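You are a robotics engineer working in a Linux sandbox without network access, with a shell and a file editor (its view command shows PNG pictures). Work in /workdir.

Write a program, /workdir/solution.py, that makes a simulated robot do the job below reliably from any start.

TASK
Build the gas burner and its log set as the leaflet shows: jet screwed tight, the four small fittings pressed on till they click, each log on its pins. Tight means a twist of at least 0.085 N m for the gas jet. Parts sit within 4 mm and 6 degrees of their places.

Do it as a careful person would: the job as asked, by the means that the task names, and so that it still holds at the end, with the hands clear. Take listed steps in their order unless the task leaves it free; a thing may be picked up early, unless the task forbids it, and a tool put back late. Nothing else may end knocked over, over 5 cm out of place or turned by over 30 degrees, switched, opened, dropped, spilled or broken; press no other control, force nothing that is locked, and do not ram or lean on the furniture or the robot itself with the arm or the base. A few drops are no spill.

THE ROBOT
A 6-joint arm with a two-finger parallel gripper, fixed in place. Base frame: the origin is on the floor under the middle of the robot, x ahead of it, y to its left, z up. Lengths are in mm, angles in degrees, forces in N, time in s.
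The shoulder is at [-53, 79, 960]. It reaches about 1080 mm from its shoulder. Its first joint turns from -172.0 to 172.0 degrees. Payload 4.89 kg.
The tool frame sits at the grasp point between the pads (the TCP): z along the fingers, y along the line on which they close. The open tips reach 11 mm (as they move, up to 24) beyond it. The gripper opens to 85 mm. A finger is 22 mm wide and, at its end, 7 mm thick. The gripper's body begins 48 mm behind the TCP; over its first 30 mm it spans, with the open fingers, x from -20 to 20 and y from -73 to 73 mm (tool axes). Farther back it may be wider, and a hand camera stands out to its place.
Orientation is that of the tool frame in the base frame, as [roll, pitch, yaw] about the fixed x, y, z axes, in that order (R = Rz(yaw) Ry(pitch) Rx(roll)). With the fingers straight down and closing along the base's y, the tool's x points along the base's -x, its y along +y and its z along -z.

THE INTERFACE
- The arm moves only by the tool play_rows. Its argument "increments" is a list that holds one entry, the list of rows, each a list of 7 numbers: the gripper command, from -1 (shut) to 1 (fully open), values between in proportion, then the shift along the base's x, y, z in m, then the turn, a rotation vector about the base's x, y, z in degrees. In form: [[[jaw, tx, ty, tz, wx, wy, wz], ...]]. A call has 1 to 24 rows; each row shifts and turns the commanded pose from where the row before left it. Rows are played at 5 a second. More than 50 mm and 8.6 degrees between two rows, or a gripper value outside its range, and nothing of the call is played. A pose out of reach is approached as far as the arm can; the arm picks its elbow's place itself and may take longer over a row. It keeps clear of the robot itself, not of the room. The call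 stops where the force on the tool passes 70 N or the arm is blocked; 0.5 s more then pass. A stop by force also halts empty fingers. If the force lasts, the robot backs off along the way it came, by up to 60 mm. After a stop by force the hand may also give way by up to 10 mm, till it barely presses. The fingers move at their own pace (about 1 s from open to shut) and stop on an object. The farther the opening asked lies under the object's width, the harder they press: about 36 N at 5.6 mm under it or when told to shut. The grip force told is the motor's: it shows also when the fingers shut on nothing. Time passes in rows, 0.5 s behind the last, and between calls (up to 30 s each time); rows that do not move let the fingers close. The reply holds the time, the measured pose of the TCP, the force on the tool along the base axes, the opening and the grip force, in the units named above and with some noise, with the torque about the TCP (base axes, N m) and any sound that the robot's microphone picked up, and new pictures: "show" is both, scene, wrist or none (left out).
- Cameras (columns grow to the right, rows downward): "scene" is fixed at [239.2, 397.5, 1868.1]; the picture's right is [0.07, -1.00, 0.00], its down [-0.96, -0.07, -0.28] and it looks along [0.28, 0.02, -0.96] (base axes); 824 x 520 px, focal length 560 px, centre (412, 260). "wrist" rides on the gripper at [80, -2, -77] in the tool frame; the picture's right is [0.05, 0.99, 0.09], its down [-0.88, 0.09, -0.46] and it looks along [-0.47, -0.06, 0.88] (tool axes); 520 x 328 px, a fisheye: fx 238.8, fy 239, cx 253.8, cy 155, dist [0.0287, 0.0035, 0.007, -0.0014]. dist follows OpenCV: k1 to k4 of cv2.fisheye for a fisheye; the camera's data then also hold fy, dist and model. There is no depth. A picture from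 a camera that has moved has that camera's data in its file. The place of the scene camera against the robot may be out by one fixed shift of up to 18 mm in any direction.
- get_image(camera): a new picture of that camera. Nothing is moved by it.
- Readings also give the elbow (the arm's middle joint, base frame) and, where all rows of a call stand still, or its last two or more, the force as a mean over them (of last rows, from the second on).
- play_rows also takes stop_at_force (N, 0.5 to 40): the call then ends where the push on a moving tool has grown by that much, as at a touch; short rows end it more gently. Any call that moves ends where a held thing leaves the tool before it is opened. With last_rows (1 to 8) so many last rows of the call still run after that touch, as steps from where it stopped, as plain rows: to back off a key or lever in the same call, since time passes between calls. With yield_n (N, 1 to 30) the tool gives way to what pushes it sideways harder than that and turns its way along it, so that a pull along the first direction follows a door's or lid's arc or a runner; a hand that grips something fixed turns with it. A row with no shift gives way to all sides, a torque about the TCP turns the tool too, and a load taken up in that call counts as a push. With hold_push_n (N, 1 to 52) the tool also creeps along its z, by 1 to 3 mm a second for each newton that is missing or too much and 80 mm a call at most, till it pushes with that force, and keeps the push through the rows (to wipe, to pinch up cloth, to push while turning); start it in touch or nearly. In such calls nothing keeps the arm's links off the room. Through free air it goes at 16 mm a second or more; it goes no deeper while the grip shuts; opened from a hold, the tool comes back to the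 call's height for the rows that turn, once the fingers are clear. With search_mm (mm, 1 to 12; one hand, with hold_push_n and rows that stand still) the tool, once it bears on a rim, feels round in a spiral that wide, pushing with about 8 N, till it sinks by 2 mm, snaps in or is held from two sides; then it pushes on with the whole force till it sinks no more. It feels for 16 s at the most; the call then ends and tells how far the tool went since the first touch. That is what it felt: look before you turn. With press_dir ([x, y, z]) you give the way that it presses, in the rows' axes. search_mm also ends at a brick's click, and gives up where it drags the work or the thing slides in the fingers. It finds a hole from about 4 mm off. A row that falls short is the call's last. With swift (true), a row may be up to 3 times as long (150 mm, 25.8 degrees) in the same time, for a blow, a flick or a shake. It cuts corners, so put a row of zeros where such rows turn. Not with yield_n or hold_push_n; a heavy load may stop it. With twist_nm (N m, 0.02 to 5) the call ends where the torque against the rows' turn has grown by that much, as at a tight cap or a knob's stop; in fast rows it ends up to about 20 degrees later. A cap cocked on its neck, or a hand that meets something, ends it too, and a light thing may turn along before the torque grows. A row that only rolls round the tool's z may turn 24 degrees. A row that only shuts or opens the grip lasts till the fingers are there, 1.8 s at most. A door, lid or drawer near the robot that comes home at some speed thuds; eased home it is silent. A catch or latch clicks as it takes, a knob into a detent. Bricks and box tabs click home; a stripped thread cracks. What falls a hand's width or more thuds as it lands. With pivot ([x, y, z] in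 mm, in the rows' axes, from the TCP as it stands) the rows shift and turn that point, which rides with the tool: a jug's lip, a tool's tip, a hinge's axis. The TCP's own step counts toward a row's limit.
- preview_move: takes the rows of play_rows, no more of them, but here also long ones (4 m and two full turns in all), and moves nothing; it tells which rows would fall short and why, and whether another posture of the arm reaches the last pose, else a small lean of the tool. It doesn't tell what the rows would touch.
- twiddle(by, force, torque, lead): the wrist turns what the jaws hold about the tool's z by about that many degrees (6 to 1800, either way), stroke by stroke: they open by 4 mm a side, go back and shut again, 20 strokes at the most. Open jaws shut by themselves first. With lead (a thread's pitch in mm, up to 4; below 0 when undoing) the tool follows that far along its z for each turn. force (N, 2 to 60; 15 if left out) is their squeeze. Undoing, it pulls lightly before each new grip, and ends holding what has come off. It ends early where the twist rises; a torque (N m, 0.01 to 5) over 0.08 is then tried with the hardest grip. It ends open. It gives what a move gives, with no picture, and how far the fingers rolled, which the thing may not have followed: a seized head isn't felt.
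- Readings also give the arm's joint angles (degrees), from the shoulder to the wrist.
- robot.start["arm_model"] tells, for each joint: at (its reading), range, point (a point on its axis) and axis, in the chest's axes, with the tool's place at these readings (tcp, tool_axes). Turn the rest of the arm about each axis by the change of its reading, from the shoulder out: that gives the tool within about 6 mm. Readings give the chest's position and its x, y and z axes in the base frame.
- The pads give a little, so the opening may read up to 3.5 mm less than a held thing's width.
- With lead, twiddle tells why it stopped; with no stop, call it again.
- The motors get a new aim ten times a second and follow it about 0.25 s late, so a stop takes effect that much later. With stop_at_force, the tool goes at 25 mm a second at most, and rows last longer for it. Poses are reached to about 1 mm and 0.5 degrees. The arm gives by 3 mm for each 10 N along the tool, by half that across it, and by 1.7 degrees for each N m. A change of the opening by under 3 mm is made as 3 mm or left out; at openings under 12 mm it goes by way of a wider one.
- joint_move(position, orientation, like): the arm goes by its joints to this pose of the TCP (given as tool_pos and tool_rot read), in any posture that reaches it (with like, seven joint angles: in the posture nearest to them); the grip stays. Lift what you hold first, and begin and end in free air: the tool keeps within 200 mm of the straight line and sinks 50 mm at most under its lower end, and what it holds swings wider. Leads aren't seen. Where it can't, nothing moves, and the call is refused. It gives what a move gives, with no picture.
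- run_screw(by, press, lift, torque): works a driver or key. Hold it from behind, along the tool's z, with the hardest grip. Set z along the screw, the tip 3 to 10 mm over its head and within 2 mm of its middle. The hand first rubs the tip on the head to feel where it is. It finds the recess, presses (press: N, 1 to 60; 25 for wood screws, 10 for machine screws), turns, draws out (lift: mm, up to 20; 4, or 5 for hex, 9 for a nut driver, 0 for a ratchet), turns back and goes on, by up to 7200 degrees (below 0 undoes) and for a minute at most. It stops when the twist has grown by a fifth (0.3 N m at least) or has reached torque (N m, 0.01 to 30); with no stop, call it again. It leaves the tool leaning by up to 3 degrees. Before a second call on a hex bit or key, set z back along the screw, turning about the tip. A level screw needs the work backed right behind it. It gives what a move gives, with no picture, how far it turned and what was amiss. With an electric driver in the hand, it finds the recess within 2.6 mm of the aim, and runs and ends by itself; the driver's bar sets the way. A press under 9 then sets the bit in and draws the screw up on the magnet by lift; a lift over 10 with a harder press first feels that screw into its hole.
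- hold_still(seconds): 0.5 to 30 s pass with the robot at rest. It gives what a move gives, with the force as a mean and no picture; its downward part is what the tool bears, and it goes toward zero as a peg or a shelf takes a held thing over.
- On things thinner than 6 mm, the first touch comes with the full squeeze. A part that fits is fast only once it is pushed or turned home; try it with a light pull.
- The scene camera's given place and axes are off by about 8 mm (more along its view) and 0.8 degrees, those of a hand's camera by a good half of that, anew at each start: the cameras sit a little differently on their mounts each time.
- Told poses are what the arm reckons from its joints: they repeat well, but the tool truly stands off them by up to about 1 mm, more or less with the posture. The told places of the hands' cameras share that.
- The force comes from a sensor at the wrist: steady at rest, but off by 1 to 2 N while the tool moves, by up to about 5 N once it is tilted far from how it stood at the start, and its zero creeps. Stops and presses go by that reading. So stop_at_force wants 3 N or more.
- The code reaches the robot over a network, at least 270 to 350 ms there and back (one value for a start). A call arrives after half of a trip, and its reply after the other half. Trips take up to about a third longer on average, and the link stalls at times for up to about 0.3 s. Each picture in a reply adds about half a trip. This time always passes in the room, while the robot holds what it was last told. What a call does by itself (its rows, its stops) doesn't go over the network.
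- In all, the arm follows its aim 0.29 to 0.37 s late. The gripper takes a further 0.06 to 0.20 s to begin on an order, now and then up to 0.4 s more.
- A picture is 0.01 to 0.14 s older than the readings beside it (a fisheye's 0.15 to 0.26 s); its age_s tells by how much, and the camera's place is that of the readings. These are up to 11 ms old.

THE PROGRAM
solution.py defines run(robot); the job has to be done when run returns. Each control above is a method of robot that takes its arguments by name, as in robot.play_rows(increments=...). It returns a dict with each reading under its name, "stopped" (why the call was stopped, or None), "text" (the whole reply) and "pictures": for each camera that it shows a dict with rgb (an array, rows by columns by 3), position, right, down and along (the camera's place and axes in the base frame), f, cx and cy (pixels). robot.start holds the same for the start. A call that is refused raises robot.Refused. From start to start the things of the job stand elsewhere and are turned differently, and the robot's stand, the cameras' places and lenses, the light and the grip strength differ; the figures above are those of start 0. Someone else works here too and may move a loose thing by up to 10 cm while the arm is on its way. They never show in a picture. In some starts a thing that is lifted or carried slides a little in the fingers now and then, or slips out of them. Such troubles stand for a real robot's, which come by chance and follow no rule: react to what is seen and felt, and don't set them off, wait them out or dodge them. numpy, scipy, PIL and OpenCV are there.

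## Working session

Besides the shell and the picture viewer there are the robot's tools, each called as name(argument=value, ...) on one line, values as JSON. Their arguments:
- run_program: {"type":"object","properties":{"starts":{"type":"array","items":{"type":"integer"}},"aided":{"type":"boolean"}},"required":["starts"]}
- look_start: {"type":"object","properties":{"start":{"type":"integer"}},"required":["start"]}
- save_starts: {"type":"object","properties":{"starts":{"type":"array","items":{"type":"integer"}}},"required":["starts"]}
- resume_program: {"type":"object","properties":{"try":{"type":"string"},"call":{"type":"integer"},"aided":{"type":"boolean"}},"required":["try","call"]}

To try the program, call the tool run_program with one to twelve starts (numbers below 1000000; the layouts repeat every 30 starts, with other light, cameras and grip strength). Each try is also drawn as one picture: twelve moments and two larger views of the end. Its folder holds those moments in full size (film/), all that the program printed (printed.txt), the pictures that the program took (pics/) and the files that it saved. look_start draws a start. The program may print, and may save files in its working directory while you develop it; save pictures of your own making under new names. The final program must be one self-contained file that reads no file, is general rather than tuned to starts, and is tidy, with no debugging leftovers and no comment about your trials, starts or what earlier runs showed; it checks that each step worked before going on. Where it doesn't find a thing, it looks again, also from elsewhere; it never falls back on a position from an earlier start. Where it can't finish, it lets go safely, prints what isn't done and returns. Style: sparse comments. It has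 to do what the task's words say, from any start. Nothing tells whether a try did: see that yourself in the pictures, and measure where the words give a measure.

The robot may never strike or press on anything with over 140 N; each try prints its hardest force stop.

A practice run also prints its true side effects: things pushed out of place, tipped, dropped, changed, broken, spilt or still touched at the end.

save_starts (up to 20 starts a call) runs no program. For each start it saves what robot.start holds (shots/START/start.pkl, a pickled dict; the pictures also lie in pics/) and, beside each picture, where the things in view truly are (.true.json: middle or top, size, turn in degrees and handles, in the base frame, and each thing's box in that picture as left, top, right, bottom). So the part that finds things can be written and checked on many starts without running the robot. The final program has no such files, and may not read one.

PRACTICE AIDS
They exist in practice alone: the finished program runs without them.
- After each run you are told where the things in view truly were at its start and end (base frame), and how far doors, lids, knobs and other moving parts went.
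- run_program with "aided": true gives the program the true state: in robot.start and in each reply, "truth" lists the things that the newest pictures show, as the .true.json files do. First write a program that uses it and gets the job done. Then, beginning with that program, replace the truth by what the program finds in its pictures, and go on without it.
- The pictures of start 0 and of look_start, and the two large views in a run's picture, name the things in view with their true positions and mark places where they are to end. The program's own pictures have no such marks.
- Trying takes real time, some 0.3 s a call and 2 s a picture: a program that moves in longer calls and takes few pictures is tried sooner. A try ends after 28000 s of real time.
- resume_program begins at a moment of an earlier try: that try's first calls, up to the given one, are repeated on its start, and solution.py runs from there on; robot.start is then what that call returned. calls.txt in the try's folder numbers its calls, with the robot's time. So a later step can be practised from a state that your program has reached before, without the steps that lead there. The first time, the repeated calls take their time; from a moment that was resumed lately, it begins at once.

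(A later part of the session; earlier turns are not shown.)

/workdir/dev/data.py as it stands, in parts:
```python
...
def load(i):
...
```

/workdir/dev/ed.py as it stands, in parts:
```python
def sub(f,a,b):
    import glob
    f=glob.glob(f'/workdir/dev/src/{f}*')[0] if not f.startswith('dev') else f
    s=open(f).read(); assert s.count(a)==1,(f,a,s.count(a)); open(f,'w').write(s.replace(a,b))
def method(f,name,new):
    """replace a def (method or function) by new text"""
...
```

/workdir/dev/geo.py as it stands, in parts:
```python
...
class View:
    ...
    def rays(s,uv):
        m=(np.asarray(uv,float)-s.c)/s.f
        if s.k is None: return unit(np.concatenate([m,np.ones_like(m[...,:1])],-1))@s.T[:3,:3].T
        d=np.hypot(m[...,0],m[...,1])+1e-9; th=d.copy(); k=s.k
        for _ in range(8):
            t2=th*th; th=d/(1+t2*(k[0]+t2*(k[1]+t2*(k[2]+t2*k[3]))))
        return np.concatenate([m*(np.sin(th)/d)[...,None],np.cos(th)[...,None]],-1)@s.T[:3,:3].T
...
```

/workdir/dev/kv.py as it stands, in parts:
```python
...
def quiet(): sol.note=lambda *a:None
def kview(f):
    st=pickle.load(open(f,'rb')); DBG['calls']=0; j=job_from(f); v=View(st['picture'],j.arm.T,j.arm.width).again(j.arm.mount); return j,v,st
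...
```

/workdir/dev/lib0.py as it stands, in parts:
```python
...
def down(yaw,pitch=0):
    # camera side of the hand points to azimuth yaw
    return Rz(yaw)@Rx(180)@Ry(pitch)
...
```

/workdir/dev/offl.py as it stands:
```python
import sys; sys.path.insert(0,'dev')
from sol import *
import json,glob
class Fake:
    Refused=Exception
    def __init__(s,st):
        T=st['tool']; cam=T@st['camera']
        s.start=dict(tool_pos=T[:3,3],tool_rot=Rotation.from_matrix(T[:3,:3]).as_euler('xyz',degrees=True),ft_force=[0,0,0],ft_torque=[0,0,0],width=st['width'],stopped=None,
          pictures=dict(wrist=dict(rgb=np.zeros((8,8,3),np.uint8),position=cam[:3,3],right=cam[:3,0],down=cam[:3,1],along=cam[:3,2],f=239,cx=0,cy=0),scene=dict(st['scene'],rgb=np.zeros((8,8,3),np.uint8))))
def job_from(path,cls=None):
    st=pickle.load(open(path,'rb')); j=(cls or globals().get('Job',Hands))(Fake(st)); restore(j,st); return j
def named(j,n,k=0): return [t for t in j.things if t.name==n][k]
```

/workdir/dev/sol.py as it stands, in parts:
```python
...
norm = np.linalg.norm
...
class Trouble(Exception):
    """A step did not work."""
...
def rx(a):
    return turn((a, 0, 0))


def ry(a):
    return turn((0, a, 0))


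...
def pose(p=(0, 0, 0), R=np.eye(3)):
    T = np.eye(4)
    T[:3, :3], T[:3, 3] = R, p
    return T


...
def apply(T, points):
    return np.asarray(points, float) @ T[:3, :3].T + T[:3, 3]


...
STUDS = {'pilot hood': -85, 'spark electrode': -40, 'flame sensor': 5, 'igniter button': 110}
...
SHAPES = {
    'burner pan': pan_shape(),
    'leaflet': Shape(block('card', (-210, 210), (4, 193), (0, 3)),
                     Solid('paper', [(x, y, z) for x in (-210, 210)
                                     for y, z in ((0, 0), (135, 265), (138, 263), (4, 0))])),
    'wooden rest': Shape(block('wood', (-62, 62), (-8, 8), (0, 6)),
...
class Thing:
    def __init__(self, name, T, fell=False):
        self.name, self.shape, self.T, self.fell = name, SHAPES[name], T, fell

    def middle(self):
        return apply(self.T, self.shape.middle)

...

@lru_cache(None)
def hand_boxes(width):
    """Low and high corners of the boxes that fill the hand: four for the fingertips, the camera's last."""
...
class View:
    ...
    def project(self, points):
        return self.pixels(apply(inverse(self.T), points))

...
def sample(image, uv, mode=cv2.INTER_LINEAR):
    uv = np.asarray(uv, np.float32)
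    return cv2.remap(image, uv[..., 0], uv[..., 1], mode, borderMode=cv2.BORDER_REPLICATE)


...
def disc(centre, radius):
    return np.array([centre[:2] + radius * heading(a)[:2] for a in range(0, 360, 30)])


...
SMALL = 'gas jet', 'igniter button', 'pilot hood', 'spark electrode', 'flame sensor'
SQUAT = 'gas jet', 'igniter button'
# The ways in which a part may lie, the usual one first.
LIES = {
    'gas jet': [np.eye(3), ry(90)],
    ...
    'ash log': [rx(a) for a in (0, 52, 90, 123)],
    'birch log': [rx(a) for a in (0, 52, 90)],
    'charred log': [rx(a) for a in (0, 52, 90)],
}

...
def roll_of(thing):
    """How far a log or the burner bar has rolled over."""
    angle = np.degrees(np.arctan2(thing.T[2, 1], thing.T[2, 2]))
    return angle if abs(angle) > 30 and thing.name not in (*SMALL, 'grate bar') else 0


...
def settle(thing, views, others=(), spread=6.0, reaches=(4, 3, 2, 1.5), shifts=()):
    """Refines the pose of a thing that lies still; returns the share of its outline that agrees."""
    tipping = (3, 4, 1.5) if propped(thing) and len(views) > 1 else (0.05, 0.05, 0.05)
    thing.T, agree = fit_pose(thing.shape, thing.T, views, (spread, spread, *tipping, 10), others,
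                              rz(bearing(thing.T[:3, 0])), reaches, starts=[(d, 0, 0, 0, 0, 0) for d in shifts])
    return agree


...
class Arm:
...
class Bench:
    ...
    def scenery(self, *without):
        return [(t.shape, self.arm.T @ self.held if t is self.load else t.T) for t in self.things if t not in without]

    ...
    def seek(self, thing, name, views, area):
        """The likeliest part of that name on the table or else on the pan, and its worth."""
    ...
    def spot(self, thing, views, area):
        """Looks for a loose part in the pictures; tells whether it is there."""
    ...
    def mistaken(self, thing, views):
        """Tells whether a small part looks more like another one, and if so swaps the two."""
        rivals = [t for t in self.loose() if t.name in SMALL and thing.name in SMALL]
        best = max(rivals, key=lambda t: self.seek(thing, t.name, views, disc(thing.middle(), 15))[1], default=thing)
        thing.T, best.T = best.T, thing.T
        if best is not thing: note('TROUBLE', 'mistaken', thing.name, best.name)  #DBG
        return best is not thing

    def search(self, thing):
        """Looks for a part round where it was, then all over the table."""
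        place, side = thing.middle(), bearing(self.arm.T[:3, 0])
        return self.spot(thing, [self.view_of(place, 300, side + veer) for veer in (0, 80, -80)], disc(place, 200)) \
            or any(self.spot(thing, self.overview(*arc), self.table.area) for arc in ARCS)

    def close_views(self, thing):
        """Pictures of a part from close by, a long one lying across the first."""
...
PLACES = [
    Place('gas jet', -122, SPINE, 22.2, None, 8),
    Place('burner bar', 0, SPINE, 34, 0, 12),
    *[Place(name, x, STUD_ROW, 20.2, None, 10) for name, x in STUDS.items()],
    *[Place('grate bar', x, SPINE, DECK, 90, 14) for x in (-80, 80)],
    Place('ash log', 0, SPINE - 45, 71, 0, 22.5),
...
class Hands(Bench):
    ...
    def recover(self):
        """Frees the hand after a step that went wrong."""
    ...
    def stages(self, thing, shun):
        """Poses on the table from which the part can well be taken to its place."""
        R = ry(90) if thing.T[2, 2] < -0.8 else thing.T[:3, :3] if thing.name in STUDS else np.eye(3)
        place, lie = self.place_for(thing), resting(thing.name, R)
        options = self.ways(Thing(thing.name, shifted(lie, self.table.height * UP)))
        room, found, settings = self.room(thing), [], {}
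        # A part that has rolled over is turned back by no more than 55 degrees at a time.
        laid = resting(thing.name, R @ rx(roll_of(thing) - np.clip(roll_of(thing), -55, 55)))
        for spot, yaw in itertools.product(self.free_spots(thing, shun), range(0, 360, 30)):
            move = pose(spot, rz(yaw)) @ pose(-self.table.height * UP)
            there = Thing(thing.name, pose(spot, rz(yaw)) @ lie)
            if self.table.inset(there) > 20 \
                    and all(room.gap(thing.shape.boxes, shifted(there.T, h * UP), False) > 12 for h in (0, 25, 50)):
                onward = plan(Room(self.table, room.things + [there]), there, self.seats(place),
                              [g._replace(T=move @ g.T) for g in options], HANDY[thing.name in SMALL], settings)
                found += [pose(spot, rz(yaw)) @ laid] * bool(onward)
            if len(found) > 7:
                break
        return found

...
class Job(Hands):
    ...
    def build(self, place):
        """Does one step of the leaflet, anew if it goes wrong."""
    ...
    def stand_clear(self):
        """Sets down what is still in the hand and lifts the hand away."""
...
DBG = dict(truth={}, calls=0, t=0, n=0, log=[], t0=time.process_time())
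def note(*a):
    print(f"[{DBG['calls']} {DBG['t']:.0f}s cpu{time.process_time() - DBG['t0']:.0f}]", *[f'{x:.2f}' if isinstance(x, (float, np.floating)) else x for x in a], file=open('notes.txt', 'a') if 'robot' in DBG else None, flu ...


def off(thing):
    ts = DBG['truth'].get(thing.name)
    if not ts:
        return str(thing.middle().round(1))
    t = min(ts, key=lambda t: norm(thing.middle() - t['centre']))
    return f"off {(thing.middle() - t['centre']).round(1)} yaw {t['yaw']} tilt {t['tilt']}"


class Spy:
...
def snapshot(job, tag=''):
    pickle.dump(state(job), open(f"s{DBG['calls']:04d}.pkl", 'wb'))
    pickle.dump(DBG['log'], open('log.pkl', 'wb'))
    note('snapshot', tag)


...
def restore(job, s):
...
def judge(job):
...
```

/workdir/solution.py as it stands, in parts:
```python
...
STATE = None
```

```bash
cd /workdir; cat dev/src/09*.py; cat dev/dbg.py; cat dev/build.sh; cat dev/tail.py; cat dev/t_face.py; cat dev/kv.py; cat dev/ed.py
```

```text
# ---------------------------------------------------------------- the job

# The fingers' opening, and the height on a fitting at which their tips bear when they press it on.
PRESS = {'pilot hood': (0, 36), 'spark electrode': (5, 28.6), 'flame sensor': (0, 44), 'igniter button': (0, 21.2)}
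# Offsets along and across the pads at which a part is tried; before each zero it is aligned anew.
PROBES = (0, 0), (0, 0), (2, 0), (-2, 0), (0, 0), (0, 1.8), (0, -1.8), (4, 0), (-4, 0)


class Job(Hands):
    done = 0

    def take(self, place):
        """Gets a part into the hand in a way that suits its place; returns the seat to make for."""
        if not any(t.name == place.name for t in self.loose()) \
                and not any(self.discover(place.name, self.overview(*arc), SURE / 2) for arc in ARCS):
            raise Trouble(f'the {place.name} is not to be seen')
        thing = min((t for t in self.loose() if t.name == place.name),
                    key=lambda t: norm(t.middle() - self.pan.middle()))
        for _ in range(6):
            self.locate(thing)
            found = plan(self.room(), thing, self.seats(place), self.ways(thing), HANDY[thing.name in SMALL] + 2)
            if not found:
                self.fetch(thing)
                continue
            note('plan', thing.name, found.cost, posture(found.grasp.T).round(), posture(found.seat @ inverse(thing.T) @ found.grasp.T).round())  #DBG
            if self.grip(thing, found.grasp):
                return found.seat
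        raise Trouble(f'the {thing.name} could not be taken')

    def ease(self, place):
        """Lowers the held part, giving way to the pins' chamfers; tells whether it went on."""
        arm, still = self.arm, [np.zeros(6)] * 2
        arm.play(still)
        force, torque = arm.force, arm.torque
        if not arm.slide(-(self.height(place) + 4.5) * UP, 1.5, 4):
            return False
        for _ in range(16):
            push, wrench = arm.force - force, (arm.torque - torque)[2]
            note('ease', self.height(place), push, arm.torque - torque)  #DBG
            if self.height(place) < (5 if place.name == 'gas jet' else 2):
                break
            aside = np.round(unit(push[:2])) * (norm(push[:2]) > max(1.2, 0.35 * push[2]))
            veer = 0.5 * np.sign(wrench) * (place.yaw is not None and abs(wrench) > 0.1)
            step = np.r_[aside, -1.5 * (push[2] < 5), 0, 0, veer]
            if not step.any():
                break
            arm.play([step] + still)
        arm.slide(max(0, (arm.force - force)[2] / 2.5 - 0.5) * UP, 3)
        return (1 if place.name == 'gas jet' else -3) < self.height(place) < max(5.5, place.entry - 7)

    def lower(self, place):
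        """Feels the held part onto its pins."""
        arm = self.arm
        across = unit(arm.T[:3, 1] * (1, 1, 0))
        for a, b in PROBES:
            if not (a or b):
                self.align(place, 3)
            miss = a * np.cross(across, UP) + b * across
            note('try', a, b)  #DBG
            arm.trim(shifted(self.nearest_seat(place), miss + (place.entry + 3) * UP) @ inverse(self.held))
            if self.ease(place):
                return
            arm.slide((place.entry + 3 - self.height(place)) * UP, 3)
        raise Trouble(f'the {place.name} does not go onto its place')

    def screw(self):
        """Runs the jet down its thread, then turns on till the wrist feels it stand fast."""
        arm = self.arm
        arm.holding = 0
        for _ in range(6):
            if not arm.read(self.robot.twiddle(by=1500, force=15, torque=0.12, lead=1)):
                continue
            slack = arm.torque[2]
            arm.jaws(0)
            if arm.width < 15:
                break
            for _ in range(25):
                arm.play([(0, 0, 0, 0, 0, -1), np.zeros(6), np.zeros(6)])
                note('twist', arm.torque[2] - slack)  #DBG
                if arm.torque[2] - slack > 0.2:
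                    print(f'gas jet: tightened with {arm.torque[2] - slack:.2f} N m')
                    return
        self.release()
        raise Trouble('it does not come tight')

    def clicked(self):
        return self.arm.heard.rfind('snap') > self.arm.heard.rfind('pop')

    def press(self, thing):
        """Presses a fitting down with the fingertips till it clicks."""
        arm, (opening, height) = self.arm, PRESS[thing.name]
        top = apply(thing.T, (0, 0, height))
        arm.jaws(opening)
        side, room = bearing(arm.T[:3, 0]), self.room(thing)
        poses = [pose(top + tip_reach(opening) * UP, hand_axes(side + a)) for a in range(-180, 180, 15)]
        T = min(poses, key=lambda T: tightness(room, [T], opening) + angle_between(T[:3, 0], heading(side)) / 90)
        self.go(shifted(T, 25 * UP))
        arm.trim(shifted(T, 15 * UP))
        arm.slide(-19 * UP, 2, 5)
        note('touched', arm.T[:3, 3] - T[:3, 3], arm.force)  #DBG
        for _ in range(10):
            if self.clicked() or arm.force[2] > 52:
                break
            arm.play([(0, 0, -1.5, 0, 0, 0)] * 2 + [np.zeros(6)])
            note('pressing', arm.T[:3, 3] - T[:3, 3], arm.force)  #DBG
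        for _ in range(5):
            if arm.force[2] > 6:
                arm.play([(0, 0, (arm.force[2] - 3) / 3, 0, 0, 0), np.zeros(6)])
        arm.jaws(16)
        arm.slide(25 * UP, 6)

    def mount(self, place):
        """Takes the part, puts it on its place and lets go."""
        arm = self.arm
        seat = self.take(place)
        thing, arm.heard = self.load, ''
        self.go(shifted(seat, (place.entry + 28) * UP) @ inverse(self.held))
        self.align(place, 28)
        arm.trim(shifted(self.nearest_seat(place), (place.entry + 3) * UP) @ inverse(self.held))
        snapshot(self)  #DBG
        self.lower(place)
        if place.name == 'gas jet':
            self.screw()
        seat = self.nearest_seat(place)
        self.release()
        thing.T = seat
        self.mounted.append(thing)

    def in_place(self, thing):
        """Tells whether a slanting look from some side shows the part where it belongs."""
        side = bearing(self.arm.T[:3, 0])
        for veer in (0, 60, 120, 200, 280):
            view = self.view_of(thing.middle(), 175 + 0.5 * thing.shape.radius, side + veer, -10)
            self.register(view)
            keep(self, f'check{self.things.index(thing)}')  #DBG
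            turns = [(0, 0, 0, 0, 0, a) for a in (15, 30, 45) if thing.name == 'gas jet']
            T, agree = fit_pose(thing.shape, thing.T, [view], (1, 1, 1, 1, 1, 1), self.scenery(thing), starts=turns)
            miss = apply(T, thing.shape.middle) - thing.middle()
            note('check', thing.name, miss, turn_vector(thing.T[:3, :3].T @ T[:3, :3]), agree, off(thing))  #DBG
            draw(view, [(thing.shape, T)], 'check')  #DBG
            if agree > (0.45 if thing.name in ('grate bar', 'ash log') else 0.6) and norm(miss) < 3.5:
                return True
        return False

    def build(self, place):
        """Does one step of the leaflet, anew if it goes wrong."""
        for attempt in range(6):
            try:
                if attempt:
                    self.recover()
                if len(self.mounted) == self.done:
                    self.mount(place)
                    if place.name in PRESS:
                        self.press(self.mounted[-1])
                elif place.name in PRESS and not self.clicked():
                    self.press(self.mounted[-1])
                if not self.in_place(self.mounted[-1]):
                    self.mounted.pop().fell = True
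                    raise Trouble('it is not on its place')
                if place.name in PRESS and not self.clicked():
                    raise Trouble('it has not clicked')
                self.done += 1
                snapshot(self)  #DBG
                return
            except (Trouble, ValueError, self.robot.Refused) as trouble:
                print(f'{place.name}: {trouble}')
                note('TROUBLE', place.name, trouble)  #DBG
        raise Trouble(f'the {place.name} could not be mounted')

    def stand_clear(self):
        """Sets down what is still in the hand and lifts the hand away."""
        arm = self.arm
        if self.load:
            with suppress(Trouble):
                self.recover()
        arm.holding = 0
        if self.load:
            arm.slide((self.table.height - arm.T[2, 3]) * UP, 4, 5)
            self.release()
        arm.line(raised(arm.T, max(0, SHOULDER[2] + 60 - arm.T[2, 3])))


def run(robot):
    robot = Spy(robot)  #DBG
    job = Job(robot)
    try:
        job.survey()
        snapshot(job)  #DBG
        for place in PLACES:
            job.build(place)
        print('The burner and its log set are built.')
    except Exception as trouble:
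        print(f'Stopped: {trouble}. Not done:', ', '.join(place.name for place in PLACES[job.done:]))
    job.stand_clear()
    judge(job)  #DBG
    snapshot(job)  #DBG


# ---------------------------------------------------------------- development only
import pickle, base64, time, zlib
np.set_printoptions(precision=2, suppress=True, linewidth=200)
DBG = dict(truth={}, calls=0, t=0, n=0, log=[], t0=time.process_time())


def note(*a):
    print(f"[{DBG['calls']} {DBG['t']:.0f}s cpu{time.process_time() - DBG['t0']:.0f}]", *[f'{x:.2f}' if isinstance(x, (float, np.floating)) else x for x in a], file=open('notes.txt', 'a') if 'robot' in DBG else None, flush=True)


def off(thing):
    ts = DBG['truth'].get(thing.name)
    if not ts:
        return str(thing.middle().round(1))
    t = min(ts, key=lambda t: norm(thing.middle() - t['centre']))
    return f"off {(thing.middle() - t['centre']).round(1)} yaw {t['yaw']} tilt {t['tilt']}"


class Spy:
    def __init__(self, robot):
        self._r, self.Refused, self.start = robot, robot.Refused, robot.start
        self._eat(robot.start)
        DBG['robot'] = 1

    def _eat(self, r):
        fresh = {}
        for t in r.get('truth', []):
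            if 'centre' in t:
                fresh.setdefault(t['name'], []).append(t)
        for n, ts in fresh.items():
            old = [o for o in DBG['truth'].get(n, []) if n in ('birch log', 'grate bar') and all(norm(np.array(o['centre']) - t['centre']) > 20 for t in ts)]
            DBG['truth'][n] = ts + old[:1]
        DBG['t'] = r.get('time_s', DBG['t'])

    def __getattr__(self, name):
        def call(**k):
            r = getattr(self._r, name)(**k)
            DBG['calls'] += 1
            self._eat(r)
            if r.get('pictures', {}).get('wrist'): DBG['picture'] = r['pictures']['wrist']
            extra = {x: r[x] for x in r if not x.startswith('stopped in') and x not in ('stopped', 'text', 'time_s', 'tool_pos', 'tool_rot', 'ft_force', 'ft_torque', 'width', 'gripper_force', 'joint angles', 'elbow', 'pictures', 'truth', 'chest position', 'chest axes', 'mean force', "joints allow a turn about the tool's z of")}
            if name != 'get_image' and (r.get('stopped') or extra or name != 'play_rows'):
                note('   >', name, (r.get('stopped') or '')[:150].replace('the force on the tool changed by as much as was asked; the commanded pose now lies on the row', 'TOUCH').split("'s line")[0], extra, r['ft_force'], r['width'])
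            DBG['log'].append((DBG['calls'], name, k, {x: r[x] for x in r if x != 'pictures'}))
            return r
        return call


def draw(view, items, name, fx=2, crop=None):
    im = cv2.resize(view.rgb[:, :, ::-1], None, fx=fx, fy=fx, interpolation=cv2.INTER_CUBIC)
    for k, (shape, T) in enumerate(items):
        _, uv, _, _ = outline(view, shape, T, [i for j, i in enumerate(items) if j != k])
        for u in (uv + 0.5) * fx - 0.5:
            cv2.circle(im, (int(round(u[0] * 4)), int(round(u[1] * 4))), 2, ((0, 0, 255), (0, 255, 0), (255, 0, 255))[min(k, 2)], -1, cv2.LINE_AA, 2)
    cv2.imwrite(f"d{DBG['calls']:04d}_{name.replace(' ', '_')}.jpg", im, [cv2.IMWRITE_JPEG_QUALITY, 92])


def keep(job, tag):
    if 'picture' not in DBG: return
    pickle.dump(dict(state(job), picture=DBG['picture']), open(f"k{DBG['calls']:04d}_{tag}.pkl", 'wb'))


def snapshot(job, tag=''):
    pickle.dump(state(job), open(f"s{DBG['calls']:04d}.pkl", 'wb'))
    pickle.dump(DBG['log'], open('log.pkl', 'wb'))
    note('snapshot', tag)


def state(job):
    ix = lambda t: None if t is None else job.things.index(t)
    return dict(things=[(t.name, t.T) for t in job.things], mounted=[ix(t) for t in job.mounted], load=ix(job.load), held=job.held,
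             mount=job.arm.mount, opening=job.arm.opening, camera=job.arm.camera, table=job.table.__dict__, palette=job.palette.__dict__, calls=DBG['calls'],
             truth=DBG['truth'], tool=job.arm.T, width=job.arm.width, scene={k: v for k, v in job.robot.start['pictures']['scene'].items() if k != 'rgb'})


def ortho(T):
    if T is None: return None
    U, _, V = np.linalg.svd(T[:3, :3])
    return pose(T[:3, 3], U @ V)


def restore(job, s):
    job.things = [Thing(n, ortho(T)) for n, T in s['things']]
    job.pan, job.mounted = job.things[0], [job.things[i] for i in s['mounted']]
    job.load, job.held = None if s['load'] is None else job.things[s['load']], ortho(s['held'])
    job.arm.mount, job.arm.opening, job.arm.camera = s['mount'], s['opening'], s['camera']
    job.table, job.palette = Table.__new__(Table), Palette.__new__(Palette)
    job.table.__dict__, job.palette.__dict__ = s['table'], s['palette']
    job.robot.start.setdefault('pictures', {})['scene'] = dict(s['scene'], rgb=np.zeros((8, 8, 3), np.uint8))
    DBG['calls'], DBG['truth'] = DBG['calls'] + s['calls'] + s.get('skew', 0), s['truth']


def judge(job):
    if not DBG['truth']: return
    job.arm.look()
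    tr = DBG['truth']; p = tr['burner pan'][0]
    P = pose(np.array(p['centre']) - 25 * UP, rz(p['yaw'])); bad = []; worst = 0
    for pl in PLACES:
        want = apply(P @ pose(pl[1:4], rz(pl.yaw or 0)), SHAPES[pl.name].middle)
        t = min(tr[pl.name], key=lambda t: norm(want - t['centre']))
        d = norm(want - t['centre']); a = 0 if pl.yaw is None else abs(wrap(t['yaw'] + 90 * (pl.name == 'grate bar') - p['yaw'] - pl.yaw, 360 if pl.name == 'burner bar' else 180))
        worst = max(worst, d)
        if d > 2.5 or a > 3 or t['tilt'] > 3: bad.append((pl.name, round(d, 1), a, t['tilt']))
    note('TROUBLE' if bad else 'JUDGE', bad or 'ok', worst)
#!/bin/bash
# usage: build.sh [tail.py [state.pkl]] ; build.sh final
cd /workdir
if [ "$1" = final ]; then cat dev/src/*.py | grep -v '#DBG$' > solution.py; exit; fi
cat dev/src/*.py dev/dbg.py > dev/sol.py
cp dev/sol.py solution.py
if [ -n "$2" ]; then python3 -c "import base64,zlib;print('STATE = pickle.loads(zlib.decompress(base64.b64decode(%r)))'%base64.b64encode(zlib.compress(open('$2','rb').read())))" >> solution.py; else echo "STATE = None" >> solution.py; fi
[ -n "$1" ] && cat $1 >> solution.py
python3 -m py_compile solution.py


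def run(robot):
    job = Job.__new__(Job); job.robot = Spy(robot); job.arm = Arm(job.robot); job.doubt = 0.47
    restore(job, STATE)
    job.centre = job.pan.middle(); job.done = len(job.mounted)
    for t in job.loose(): t.fell = t.name == PLACES[job.done].name
    try:
        if job.load: job.recover()
        for place in PLACES[job.done:job.done + STATE.get('steps', 1)]:
            job.build(place)
    except Trouble as e:
        print('Stopped', e)
    job.stand_clear()
    snapshot(job)
from kv import *
import re
quiet()
def strips(pattern,names=('birch log','charred log')):
    for d in sorted(glob.glob(pattern)):
        for f in sorted(glob.glob(d+'/k*_spot*.pkl')):
            st=pickle.load(open(f,'rb')); k=int(f.split('spot')[1][:-4])
            if st['things'][k][0] not in names: continue
            j,v,st=kview(f); t=j.things[k]
            u,w=j.seek(t,t.name,[v],disc(t.middle(),60))
            if w<0.8 or not st['truth']: continue
            tr=min(st['truth'][t.name],key=lambda x:norm(u.middle()-x['centre']))
            if norm(u.middle()-tr['centre'])>5: continue
            if abs(wrap(bearing(u.T[:3,0])-tr['yaw']))>90: u.spin(180)
            yield f,k,u,v,tr,j
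if __name__=='__main__':
    ims=[]
    for p in ('runs/049_start177','runs/049_start189','runs/042_start90','runs/042_start107'):
        for f,k,u,v,tr,j in strips(p):
            x,y=np.meshgrid(np.arange(-80,80,1/3),np.arange(18,-18,-1/3))
            o=sample(v.rgb[:,:,::-1].copy(),v.project(apply(u.T,np.dstack([x,y,0*x+24.2]))),cv2.INTER_CUBIC)
            if 'char' in u.name: o=np.clip(o*3.5,0,255).astype(np.uint8)
            cv2.putText(o,f"{f[14:-4]} t{tr['tilt']}",(2,10),0,0.4,(0,0,255),1); ims.append(o)
    sheet(ims,3)
from offl import *
import sol
def quiet(): sol.note=lambda *a:None
def kview(f):
    st=pickle.load(open(f,'rb')); DBG['calls']=0; j=job_from(f); v=View(st['picture'],j.arm.T,j.arm.width).again(j.arm.mount); return j,v,st
def crop(v,items,c,r=30,size=280,gain=1.5,others=()):
    fx=size/2/r; im=np.clip(v.rgb[:,:,::-1]*float(gain),0,255).astype(np.uint8)
    im=cv2.warpAffine(im,np.float32([[fx,0,size/2-fx*c[0]],[0,fx,size/2-fx*c[1]]]),(size,size),flags=cv2.INTER_CUBIC)
    for sh,T in items:
        for u in (outline(v,sh,T,others)[1]-c)*fx+size/2: cv2.circle(im,(int(round(u[0])),int(round(u[1]))),1,(0,0,255),-1)
    return im
def sheet(ims,cols):
    ims=list(ims)
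    while len(ims)%cols: ims.append(ims[0]*0)
    cv2.imwrite('dev/v.png',np.vstack([np.hstack(ims[k:k+cols]) for k in range(0,len(ims),cols)]))
def views_at(d,calls,j):
    log={c:(n,r) for c,n,k,r in pickle.load(open(d+'/log.pkl','rb'))}
    order=[c for c in sorted(log) if log[c][0]=='get_image']
    fs=sorted(glob.glob(d+'/pics/*_wrist.json'),key=lambda f:int(f.split('/')[-1].split('_')[0]))[1:]
    out=[]
    for c in calls:
        f=fs[order.index(c)]; p=json.load(open(f)); p['rgb']=cv2.imread(f[:-4]+'png')[:,:,::-1]
        r=log[max(k for k in log if k<c and 'tool_pos' in log[k][1])][1]
        T=pose(r['tool_pos'],Rotation.from_euler('xyz',r['tool_rot'],degrees=True).as_matrix())
        out.append(View(p,T,r['width']).again(j.arm.mount))
    return out
def sub(f,a,b):
    import glob
    f=glob.glob(f'/workdir/dev/src/{f}*')[0] if not f.startswith('dev') else f
    s=open(f).read(); assert s.count(a)==1,(f,a,s.count(a)); open(f,'w').write(s.replace(a,b))
def method(f,name,new):
    """replace a def (method or function) by new text"""
    import glob,re
    f=glob.glob(f'/workdir/dev/src/{f}*')[0]
    L=open(f).read().split('\n')
    ix=[i for i,l in enumerate(L) if re.match(r'\s*def %s\('%name,l)]; assert len(ix)==1,(name,ix)
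    i=ix[0]; ind=len(L[i])-len(L[i].lstrip()); j=i+1
    while j<len(L) and (not L[j].strip() or len(L[j])-len(L[j].lstrip())>ind): j+=1
    while not L[j-1].strip(): j-=1
    open(f,'w').write('\n'.join(L[:i]+(new.strip('\n').split('\n') if new.strip() else [])+L[j+(0 if new.strip() else 1):]))
```

```bash
cd /workdir; cat > /tmp/e.py <<'EOF'
import sys; sys.path.insert(0,'/workdir/dev')
from ed import *
sub('02',"""        self.name, self.shape, self.T, self.fell = name, SHAPES[name], T, fell
""","""        self.name, self.shape, self.T, self.fell = name, SHAPES[name], T, fell
        self.bark, self.likeness = None, 0.45
""")
sub('04',"""SQUAT = 'gas jet', 'igniter button'
""","""SQUAT = 'gas jet', 'igniter button'
TOP_LOGS = 'birch log', 'charred log'
""")
sub('04',"""@lru_cache(None)
def stencils(""","""def bark(thing, view):
    \"\"\"The pattern along the upper side of a top log.\"\"\"
    x, y = np.meshgrid(np.arange(-38.0, 39), np.arange(-7.0, 8))
    points = apply(thing.T, np.dstack([x, y, np.full(x.shape, thing.shape.box[1, 2])]))
    strip = cv2.GaussianBlur(sample(view.shades, view.project(points))[..., 0], (0, 0), 1)
    strip = strip - strip.mean(0) - strip.mean(1, keepdims=True) + strip.mean()
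    return strip / (norm(strip) + 1e-9)


@lru_cache(None)
def stencils(""")
method('07','locate','''
    def orient(self, thing, views, up):
        """Tells a top log's underside from its top: by the bark if it lies flat, else by how it was set down."""
        seen = bark(thing, views[0])
        if not thing.fell:
            thing.bark = seen
            return
        if roll_of(thing):
            over = thing.T[:3, 2] @ up < 0
        else:
            over = max(np.sum(thing.bark * s) for s in (seen, seen[::-1, ::-1])) < thing.likeness
            note('bark', max(np.sum(thing.bark * s) for s in (seen, seen[::-1, ::-1])))  #DBG
            thing.likeness -= 0.07 * over
        if over:
            thing.T = thing.T @ pose(2 * thing.shape.middle, rx(180))
            settle(thing, views, self.scenery(thing), 2)
        note('orient', over, roll_of(thing), off(thing))  #DBG

    def locate(self, thing):
        """Finds a loose part from close by, wherever it has got to."""
        up = thing.T[:3, 2]
        for _ in range(5):
            place, views = thing.middle(), self.close_views(thing)
            if self.spot(thing, views, disc(place, 40)):
                if norm(thing.middle() - place) < 25 and not self.mistaken(thing, views):
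                    if thing.name in TOP_LOGS:
                        self.orient(thing, views, up)
                    return
            elif not self.search(thing):
                break
        raise Trouble(f'the {thing.name} is not to be seen')
''')
sub('08',"""        R = ry(90) if thing.T[2, 2] < -0.8 else thing.T[:3, :3] if thing.name in STUDS else np.eye(3)
""","""        R = thing.T[:3, :3] if thing.name in STUDS else np.eye(3)
        R = ry(90) if R[2, 2] < -0.8 else R
""")
sub('09',"""        for _ in range(6):
            self.locate(thing)""","""        for _ in range(8):
            self.locate(thing)""")
EOF
python3 /tmp/e.py; grep -n "snapshot\|TROUBLE\|plan birch\|fetch" runs/049_start189/notes.txt | tail -20; ls runs/049_start189/s0*.pkl; grep -n "snapshot\|TROUBLE\|plan birch\|fetch" runs/049_start177/notes.txt | tail -20; cat dev/tail2.py
```

```text
210:[313 758s cpu45] snapshot 
219:[329 793s cpu46] snapshot 
228:[337 806s cpu46] snapshot 
237:[352 841s cpu47] snapshot 
246:[360 857s cpu48] snapshot 
255:[374 890s cpu49] snapshot 
264:[382 905s cpu50] snapshot 
266:[385 913s cpu50] plan birch log 0.00 [-86. 648. 775.  -0.  90. -56.] [-49. 444. 881.  -0.  90. -25.]
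273:[395 937s cpu50] snapshot 
282:[403 950s cpu51] snapshot 
284:[406 959s cpu51] plan birch log 0.00 [-103.  451.  775.    0.   90.  -68.] [-66. 426. 881.  -0.  90.   8.]
289:[415 978s cpu52] TROUBLE birch log the part slipped out of the fingers
293:[438 1039s cpu59] fetch birch log 8 4.85 [-107.  596.  781.  -20.   86.  101.] [  30.48 -632.77  753.81]
301:[463 1105s cpu63] plan birch log 0.07 [-105.  511.  775.   -0.   90.   75.] [-67. 424. 881.   0.  89.   8.]
308:[481 1144s cpu63] snapshot 
317:[489 1158s cpu64] snapshot 
329:[509 1200s cpu65] snapshot 
338:[519 1216s cpu66] snapshot 
339:[521 1219s cpu66] TROUBLE [('birch log', np.float64(1.2), 1.0, 180)] 1.90
340:[521 1219s cpu66] snapshot 
runs/049_start189/s0027.pkl
runs/049_start189/s0043.pkl
runs/049_start189/s0055.pkl
runs/049_start189/s0075.pkl
runs/049_start189/s0083.pkl
runs/049_start189/s0121.pkl
runs/049_start189/s0141.pkl
runs/049_start189/s0160.pkl
runs/049_start189/s0179.pkl
runs/049_start189/s0228.pkl
runs/049_start189/s0247.pkl
runs/049_start189/s0264.pkl
runs/049_start189/s0283.pkl
runs/049_start189/s0305.pkl
runs/049_start189/s0313.pkl
runs/049_start189/s0329.pkl
runs/049_start189/s0337.pkl
runs/049_start189/s0352.pkl
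runs/049_start189/s0360.pkl
runs/049_start189/s0374.pkl
runs/049_start189/s0382.pkl
runs/049_start189/s0395.pkl
runs/049_start189/s0403.pkl
runs/049_start189/s0481.pkl
runs/049_start189/s0489.pkl
runs/049_start189/s0509.pkl
runs/049_start189/s0519.pkl
runs/049_start189/s0521.pkl
230:[354 849s cpu54] snapshot 
239:[362 861s cpu55] snapshot 
248:[377 893s cpu55] snapshot 
257:[387 908s cpu56] snapshot 
266:[401 942s cpu57] snapshot 
275:[410 958s cpu58] snapshot 
284:[426 995s cpu59] snapshot 
293:[434 1010s cpu59] snapshot 
295:[436 1015s cpu60] plan birch log 0.00 [ 30. 786. 769.   0.  90.  61.] [ 57. 706. 874.  -0.  90. -26.]
302:[448 1042s cpu61] snapshot 
311:[458 1057s cpu61] snapshot 
313:[460 1062s cpu62] fetch birch log 8 3.73 [ 31. 807. 771.  10.  87.  75.] [643.66 517.23 742.04]
318:[469 1081s cpu62] TROUBLE birch log the part slipped out of the fingers
325:[506 1181s cpu70] plan birch log 3.51 [  34.  808.  770.   10.  101. -133.] [ 44. 770. 876. -14.  84.  10.]
332:[520 1213s cpu71] snapshot 
341:[528 1227s cpu71] snapshot 
350:[542 1258s cpu72] snapshot 
359:[550 1271s cpu73] snapshot 
360:[552 1274s cpu73] TROUBLE [('birch log', np.float64(1.7), 0.0, 180)] 1.75
361:[552 1274s cpu73] snapshot 


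def run(robot):
    job = Job.__new__(Job); job.robot = Spy(robot); job.arm = Arm(job.robot); job.doubt = 0.47
    restore(job, STATE)
    job.centre = job.pan.middle(); job.done = len(job.mounted)
    thing = min(job.loose(), key=lambda t: norm(t.middle() - job.arm.T[:3, 3]) + 1000 * (t.name != NAME)); thing.fell = True
    place = [p for p in PLACES if p.name == NAME][0]
    for k in range(3):
        try:
            if k: job.recover()
            job.take(place); thing = job.load
            job.put(job.stages(thing, ())[0]); job.arm.look()
            note('TROUBLE', 'RIGHTED', off(thing))
            break
        except Trouble as e:
            note('TROUBLE', e)
    snapshot(job)
```

```bash
cd /workdir; dev/build.sh; ls -la solution.py
```

```text
-rw-r--r-- 1 agent agent 89375 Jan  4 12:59 solution.py
```

run_program(starts=[177,189], aided=true)

```text
start 177: the program ran to its end; ended at 1144 s after 525 calls; force stops 0; side effects: none; picture: runs/050_start177/film.png
truly, at the start (base frame, mm): burner bar middle [239.0, 804.0, 757.0], turned 67.0 degrees; grate bar middle [619.0, 598.0, 781.0], turned 140.0 degrees; grate bar middle [684.0, 460.0, 781.0], turned -48.0 degrees; oak log middle [75.0, 910.0, 767.0], turned 56.0 degrees; ash log middle [134.0, 848.0, 767.0], turned 44.0 degrees; birch log middle [804.0, 609.0, 754.0], turned 136.0 degrees; charred log middle [716.0, 399.0, 754.0], turned 36.0 degrees; birch log middle [758.0, 563.0, 754.0], turned 149.0 degrees; gas jet middle [801.0, 459.0, 752.0], turned -81.0 degrees; pilot hood middle [834.0, 325.0, 751.0], turned -64.0 degrees; spark electrode middle [876.0, 498.0, 751.0], turned 178.0 degrees; flame sensor middle [712.0, 681.0, 749.0], turned 154.0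 degrees; igniter button middle [585.0, 406.0, 753.0], turned -179.0 degrees; wooden rest middle [258.0, 847.0, 746.0], turned -26.0 degrees
truly, at the end (base frame, mm): burner bar middle [451.0, 709.0, 787.0], turned -32.0 degrees; grate bar middle [385.0, 750.0, 797.0], turned -32.0 degrees; grate bar middle [521.0, 666.0, 797.0], turned -32.0 degrees; oak log middle [477.0, 745.0, 839.0], turned 148.0 degrees; ash log middle [429.0, 669.0, 839.0], turned 148.0 degrees; birch log middle [520.0, 666.0, 860.0], turned -147.0 degrees; charred log middle [454.0, 708.0, 860.0], turned 58.0 degrees; birch log middle [387.0, 749.0, 860.0], turned -97.0 degrees; pilot hood middle [326.0, 665.0, 780.0], turned 179.0 degrees; spark electrode middle [364.0, 641.0, 782.0], turned -31.0 degrees; flame sensor middle [402.0, 617.0, 784.0], turned -43.0 degrees; igniter button middle [491.0, 561.0, 773.0], turned -151.0 degrees; burner pan middle [444.0, 693.0, 767.0], turned -32.0 degrees; wooden rest middle [258.0, 847.0, 746.0], turned -26.0 degrees; leaflet middle [596.0, 958.0, 875.0], turned -24.0 degrees
gas jet: tightened with 0.30 N m
pilot hood: the part slipped out of the fingers
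The burner and its log set are built.

start 189: the program ran to its end; ended at 1165 s after 501 calls; force stops 0; side effects: none; picture: runs/050_start189/film.png
truly, at the start (base frame, mm): burner bar middle [634.0, -267.0, 763.0], turned 128.0 degrees; grate bar middle [250.0, -287.0, 787.0], turned 138.0 degrees; grate bar middle [192.0, -524.0, 787.0], turned -76.0 degrees; oak log middle [879.0, -64.0, 773.0], turned -66.0 degrees; ash log middle [676.0, -134.0, 773.0], turned -22.0 degrees; birch log middle [63.0, -568.0, 760.0], turned -35.0 degrees; charred log middle [444.0, -772.0, 760.0], turned 126.0 degrees; birch log middle [244.0, -737.0, 760.0], turned -30.0 degrees; gas jet middle [232.0, -406.0, 758.0], turned -159.0 degrees; pilot hood middle [168.0, -481.0, 757.0], turned -151.0 degrees; spark electrode middle [290.0, -619.0, 757.0], turned -32.0 degrees; flame sensor middle [119.0, -647.0, 755.0], turned 147.0 degrees; igniter button middle [396.0, -584.0, 759.0], turned -145.0 degrees; wooden rest middle [617.0, -228.0, 752.0], turned -132.0 degrees; burner pan middle [445.0, -361.0, 773.0], turned -139.0 degrees
truly, at the end (base frame, mm): burner bar middle [458.0, -373.0, 793.0], turned -139.0 degrees; grate bar middle [517.0, -322.0, 803.0], turned -139.0 degrees; grate bar middle [396.0, -427.0, 803.0], turned 41.0 degrees; oak log middle [486.0, -408.0, 845.0], turned 41.0 degrees; ash log middle [427.0, -340.0, 845.0], turned -139.0 degrees; birch log middle [396.0, -426.0, 866.0], turned -74.0 degrees; charred log middle [457.0, -375.0, 866.0], turned -49.0 degrees; birch log middle [516.0, -323.0, 866.0], turned -24.0 degrees; pilot hood middle [453.0, -240.0, 786.0], turned 70.0 degrees; spark electrode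 middle [419.0, -270.0, 788.0], turned 176.0 degrees; flame sensor middle [385.0, -299.0, 790.0], turned -124.0 degrees; igniter button middle [305.0, -367.0, 779.0], turned -134.0 degrees; burner pan middle [445.0, -361.0, 773.0], turned -139.0 degrees; wooden rest middle [618.0, -228.0, 752.0], turned -132.0 degrees; leaflet middle [735.0, -578.0, 881.0], turned -142.0 degrees
gas jet: tightened with 0.27 N m
grate bar: the part slipped out of the fingers
The burner and its log set are built.
```

```bash
cd /workdir; dev/sum.sh 050; ls runs/049_start189/k04[0-4]*; ls runs/049_start177/k04[56]* runs/049_start177/s04*; sed -n 410,420p runs/049_start189/calls.txt | cut -c1-150; cat > dev/t_bark.py <<'EOF'
from kv import *
import sys
quiet()
d,kf,sf=sys.argv[1:4]
j,v,st=kview(d+'/'+kf); k=int(kf.split('spot')[1][:-4]); t=j.things[k]
u,w=j.seek(t,t.name,[v],disc(t.middle(),40)); print(t.name,w)
s=pickle.load(open(d+'/'+sf,'rb')); s['barks']={k:bark(u,v)}
pickle.dump(s,open('dev/st.pkl','wb'))
EOF
cat > dev/tail4.py <<'EOF'


def run(robot):
    job = Job.__new__(Job); job.robot = Spy(robot); job.arm = Arm(job.robot); job.doubt = 0.47
    restore(job, STATE)
    job.centre = job.pan.middle(); job.done = len(job.mounted)
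    for k, b in STATE['barks'].items(): job.things[k].fell, job.things[k].bark = True, b
    try:
        job.recover()
        for place in PLACES[job.done:]:
            job.build(place)
    except Trouble as e:
        print('Stopped', e)
    job.stand_clear()
    judge(job)
    snapshot(job)
EOF
```

```text
== 050_start177 (meas@45 0.5) ga f bu
   [130 pilot hood the part slipped out of the fingers] <132 stopped in row 2: the held thing left the tool; the comman> pi f sp f fl ig gr.52 gr.49 (spot@393 0.54) as (reg@429 0.63) oa bi f bi ch JUDGE ok 1.73
== 050_start189 ga bu
   [101 in the way grate bar] f pi (last@168 0.00) (spot@170 0.0) sp f fl ig <315 stopped in row 5: the held thing left the tool; the comman>
   [315 grate bar the part slipped out of the fingers] gr gr as oa bi bi ch JUDGE ok 1.42
runs/049_start189/k0403_check8.pkl
runs/049_start189/k0406_spot7.pkl
runs/049_start189/k0424_spot7.pkl
runs/049_start189/k0431_spot7.pkl
runs/049_start189/k0438_spot7.pkl
runs/049_start177/k0458_check8.pkl
runs/049_start177/k0460_spot7.pkl
runs/049_start177/s0401.pkl
runs/049_start177/s0410.pkl
runs/049_start177/s0426.pkl
runs/049_start177/s0434.pkl
runs/049_start177/s0448.pkl
runs/049_start177/s0458.pkl
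410 968.2 s play_rows
411 970.5 s play_rows
412 971.9 s play_rows
413 974.1 s play_rows
414 975.9 s play_rows
415 977.7 s play_rows
416 979.7 s play_rows
417 981.5 s play_rows
418 986.1 s play_rows
419 986.4 s get_image
420 991.7 s play_rows
```

```bash
cd /workdir; python3 dev/t_bark.py runs/049_start189 k0406_spot7.pkl s0403.pkl; dev/build.sh dev/tail4.py dev/st.pkl
```

```text
birch log 1.0603289604187012
```

resume_program(try="049_start189", call=416, aided=true)

```text
start 189: the program ran to its end; ended at 1443 s after 183 calls; force stops 0; side effects: none; picture: runs/051_start189/film.png
truly, at the start (base frame, mm): burner bar middle [634.0, -267.0, 763.0], turned 128.0 degrees; grate bar middle [250.0, -287.0, 787.0], turned 138.0 degrees; grate bar middle [192.0, -524.0, 787.0], turned -76.0 degrees; oak log middle [879.0, -64.0, 773.0], turned -66.0 degrees; ash log middle [676.0, -134.0, 773.0], turned -22.0 degrees; birch log middle [63.0, -568.0, 760.0], turned -35.0 degrees; charred log middle [444.0, -772.0, 760.0], turned 126.0 degrees; birch log middle [244.0, -737.0, 760.0], turned -30.0 degrees; gas jet middle [232.0, -406.0, 758.0], turned -159.0 degrees; pilot hood middle [168.0, -481.0, 757.0], turned -151.0 degrees; spark electrode middle [290.0, -619.0, 757.0], turned -32.0 degrees; flame sensor middle [119.0, -647.0, 755.0], turned 147.0 degrees; igniter button middle [396.0, -584.0, 759.0], turned -145.0 degrees; wooden rest middle [617.0, -228.0, 752.0], turned -132.0 degrees; burner pan middle [445.0, -361.0, 773.0], turned -139.0 degrees
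truly, at the end (base frame, mm): burner bar middle [459.0, -373.0, 793.0], turned -139.0 degrees; grate bar middle [517.0, -323.0, 803.0], turned 41.0 degrees; grate bar middle [396.0, -427.0, 803.0], turned 41.0 degrees; oak log middle [486.0, -409.0, 845.0], turned -139.0 degrees; ash log middle [428.0, -341.0, 845.0], turned -139.0 degrees; birch log middle [396.0, -426.0, 866.0], turned 106.0 degrees; charred log middle [457.0, -375.0, 866.0], turned -50.0 degrees; birch log middle [516.0, -323.0, 866.0], turned -24.0 degrees; pilot hood middle [453.0, -240.0, 786.0], turned 70.0 degrees; spark electrode middle [419.0, -270.0, 788.0], turned -134.0 degrees; flame sensor middle [385.0, -299.0, 790.0], turned -123.0 degrees; igniter button middle [305.0, -367.0, 779.0], turned -71.0 degrees; burner pan middle [445.0, -361.0, 773.0], turned -139.0 degrees; wooden rest middle [617.0, -228.0, 752.0], turned -132.0 degrees; leaflet middle [735.0, -578.0, 881.0], turned -142.0 degrees
```

```bash
cd /workdir; cut -c1-190 runs/051_start189/notes.txt | head -70
```

```text
[413 1004s cpu1] spot birch log 0 None
[420 1022s cpu5] spot birch log 0.81 off [-0.2 -0.6 -0.4] yaw -30.0 tilt 129
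[427 1043s cpu8] spot birch log 0.87 off [-1.5 -0.2  1.5] yaw -30.0 tilt 129
[427 1043s cpu8] orient False 89.24 off [-1.5 -0.2  1.5] yaw -30.0 tilt 129
[427 1043s cpu9] fetch birch log 8 4.30 [-107.  595.  781.  -20.   86.  101.] [  27.08 -631.79  753.75]
[431 1058s cpu10] last look 0.32 [-1.22 -1.09 -0.  ] off [-2.7 -1.3  1.5] yaw -30.0 tilt 129
[434 1064s cpu10] gripped 30.00 [-0.2  0.   0.3] [-0.26  0.5   0.32]
[435 1066s cpu10] lifted 30.00 [-0.1 -0.6 -0.5] [0.05 0.   0.  ]
[438 1075s cpu11] measure 100 [-8.    0.    0.08] [ 0.01  0.   -0.12] 0.52 off [ 8.7 -4.2  3.2] yaw 150.0 tilt 176
[441 1083s cpu11]    > play_rows stopped in row 6: TOUCH {} [-0.4, -0.2, 1.1] 30.00
[441 1083s cpu11] put 0.63 [-0.4 -0.2  1.1]
[450 1106s cpu13] spot birch log 1.04 off [0.6 0.6 0.7] yaw 150.0 tilt 180
[450 1106s cpu13] bark 0.04
[450 1106s cpu13] orient True 177.92 off [0.7 0.7 0.6] yaw 150.0 tilt 180
[450 1106s cpu14] fetch birch log 8 5.42 [-103.  433.  781.   19.   96.  -74.] [  20.48 -636.06  768.8 ]
[453 1114s cpu15] last look 1.00 [ 0.27  0.46 -0.  ] off [0.9 1.1 0.6] yaw 150.0 tilt 180
[456 1120s cpu15] gripped 30.80 [ 0.2 -0.8  1.5] [-0.15 -0.19  0.72]
[457 1122s cpu15] lifted 30.80 [ 0.7 -0.4 -0.6] [ 0.06  0.05 -0.06]
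[459 1127s cpu15] measure 4 [-0.12  0.76 -0.19] [0.03 0.14 0.12] 1.00 off [0.4 0.6 0.7] yaw 179.0 tilt 125
[463 1134s cpu15]    > play_rows stopped in row 6: TOUCH {} [-0.5, -0.3, 0.4] 30.80
[463 1134s cpu15] put 1.42 [-0.5 -0.3  0.4]
[472 1157s cpu18] spot birch log 1.00 off [ 0.2 -0.2 -0.7] yaw 180.0 tilt 129
[472 1157s cpu18] orient True -128.22 off [ 0.2  0.3 -0.4] yaw 180.0 tilt 129
[472 1157s cpu20] fetch birch log 8 6.37 [-107.  425.  781.   19.   84.   74.] [  32.06 -625.9   759.74]
[475 1168s cpu20] last look 0.93 [-0.44 -0.36  0.  ] off [-0.3 -0.1 -0.4] yaw 180.0 tilt 129
[478 1175s cpu20] gripped 26.50 [ 0.4 -0.4  0.6] [ 0.12 -0.   -0.19]
[479 1177s cpu20] lifted 26.50 [ 0.  -0.1 -0.5] [ 0.03 -0.06 -0.03]
[481 1182s cpu20] measure 4 [ 0.13  0.81 -0.14] [-0.1   0.21  0.99] 0.56 off [-0.7 -0.7  0.2] yaw -90.0 tilt 70
[484 1188s cpu20]    > play_rows stopped in row 6: TOUCH {} [0.7, -1.3, -0.2] 26.50
[484 1188s cpu20] put 0.79 [ 0.7 -1.3 -0.2]
[493 1211s cpu24] spot birch log 1.13 off [ 0.6  0.9 -0.5] yaw -89.0 tilt 90
[493 1211s cpu24] orient True -91.71 off [ 0.4  0.7 -0.4] yaw -89.0 tilt 90
[493 1211s cpu32] fetch birch log 8 15.29 [-108.  731.  783.  -39.   85.  -27.] [  14.1  -619.63  754.12]
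[497 1234s cpu32] last look 0.55 [ 0.22 -0.5   0.  ] off [ 0.7  0.2 -0.4] yaw -89.0 tilt 90
[500 1240s cpu32] gripped 26.50 [-0.9 -0.3  4.8] [-1.08  0.04  2.09]
[501 1242s cpu32] lifted 25.90 [-0.3  0.  -0.4] [-0.06 -0.03 -0.03]
[503 1247s cpu34] measure 100 [ 0.06 -0.44  7.11] [ 0.2   0.1  -0.72] 0.48 off [-4.3 -0.5 -3.2] yaw -30.0 tilt 44
[507 1256s cpu34] put -2.08 [ 0.9 -0.9 -1. ]
[516 1280s cpu36] spot birch log 1.04 off [0.9 0.7 0.3] yaw -30.0 tilt 51
[516 1280s cpu37] orient False 50.61 off [0.9 0.7 0.3] yaw -30.0 tilt 51
[516 1280s cpu38] fetch birch log 8 5.13 [-107.  606.  781.  -20.   86.  102.] [  10.48 -625.9   748.63]
[520 1295s cpu38] last look 1.00 [-0.37 -0.3  -0.  ] off [0.5 0.4 0.3] yaw -30.0 tilt 51
[522 1300s cpu38] gripped 30.00 [-0.4 -0.5  1.6] [-0.26  0.39  0.22]
[523 1302s cpu38] lifted 30.00 [-0.1 -0.5 -0.4] [ 0.06 -0.04  0.01]
[526 1311s cpu38] measure 4 [0.22 0.53 0.42] [ 0.16 -0.51  0.74] 0.84 off [ 0.6 -0.2  0.9] yaw -180.0 tilt 5
[529 1317s cpu38]    > play_rows stopped in row 5: TOUCH {} [0.2, -0.5, 0.6] 29.70
[529 1317s cpu38] put 2.61 [ 0.2 -0.5  0.6]
[538 1340s cpu40] spot birch log 0.91 off [ 0.5 -0.6  0.4] yaw -179.0 tilt 0
[538 1340s cpu40] bark 0.98
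[538 1340s cpu40] orient False 0 off [ 0.5 -0.6  0.4] yaw -179.0 tilt 0
[538 1340s cpu40] plan birch log 0.10 [-107.  514.  775.   -0.   90. -108.] [-67. 423. 880.   0.  88.   7.]
[542 1354s cpu40] last look 1.00 [0.28 0.43 0.  ] off [ 0.8 -0.2  0.4] yaw -179.0 tilt 0
[546 1362s cpu40] gripped 28.90 [ 0.4 -0.1  0.8] [-0.24 -0.38 -0.16]
[547 1364s cpu40] lifted 28.90 [ 0.2 -0.7 -0.3] [ 0.06  0.01 -0.02]
[550 1372s cpu40] register [-0.05 -0.34  0.29] [ 0.    0.   -0.11] 0.86
[550 1372s cpu41] measure 4 [ 0.19  0.01 -0.24] [-0.04  0.11  0.02] 0.95 off [ 0.4 -0.4 -0. ] yaw 106.0 tilt 2
[552 1375s cpu41] aligned 0.80 [ 0.54  0.59 -0.49] [-0.12 -0.1   0.11]
[554 1378s cpu41] snapshot 
[555 1378s cpu41] register [-0.06  0.01 -0.2 ] [ 0.   -0.    0.02] 0.80
[555 1378s cpu41] measure 4 [ 0.31 -0.18 -0.06] [-0.06 -0.13 -0.03] 0.98 off [ 0.6 -0.3 -0.1] yaw 106.0 tilt 2
[555 1378s cpu41] aligned 0.46 [-0.31 -0.32 -0.12] [-0.24 -0.19  0.11]
[555 1378s cpu41] try 0 0
[557 1384s cpu41]    > play_rows stopped in row 15: TOUCH {} [0.4, -0.9, 1.5] 28.90
[557 1384s cpu41] ease 0.81 [ 0.2 -0.4  1.6] [0.06 0.03 0.03]
[562 1392s cpu41] register [0.06 0.24 0.07] [ 0.    0.   -0.03] 0.87
[562 1392s cpu41] check birch log [-0.09 -0.03 -0.05] [-0.12  0.08  0.07] 1.00 off [0.9 0.3 0.1] yaw 106.0 tilt 0
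[562 1392s cpu41] snapshot 
[564 1398s cpu42] spot charred log 1.30 off [-0.  -0.2  0.7] yaw 126.0 tilt 0
[564 1398s cpu42] plan charred log 0.00 [-73. 752. 775.   0.  90. 161.] [-58. 429. 881.  -0.  90.  -8.]
[567 1405s cpu42] last look 0.98 [-0.11  0.02 -0.  ] off [-0.1 -0.2  0.7] yaw 126.0 tilt 0
```

```bash
cd /workdir; cat > /tmp/e.py <<'EOF'
import sys; sys.path.insert(0,'/workdir/dev')
from ed import *
sub('04',"""    'birch log': [rx(a) for a in (0, 52, 90)],
    'charred log': [rx(a) for a in (0, 52, 90)],
""","""    'birch log': [rx(a) for a in (0, 52, 90, 129)],
    'charred log': [rx(a) for a in (0, 52, 90, 129)],
""")
EOF
python3 /tmp/e.py; tail -3 runs/051_start189/notes.txt; python3 dev/t_bark.py runs/049_start177 k0460_spot7.pkl s0458.pkl; dev/build.sh dev/tail4.py dev/st.pkl
```

```text
[584 1440s cpu43] snapshot 
[586 1442s cpu43] JUDGE ok 1.90
[586 1442s cpu43] snapshot 
birch log 1.0165912604209075
```

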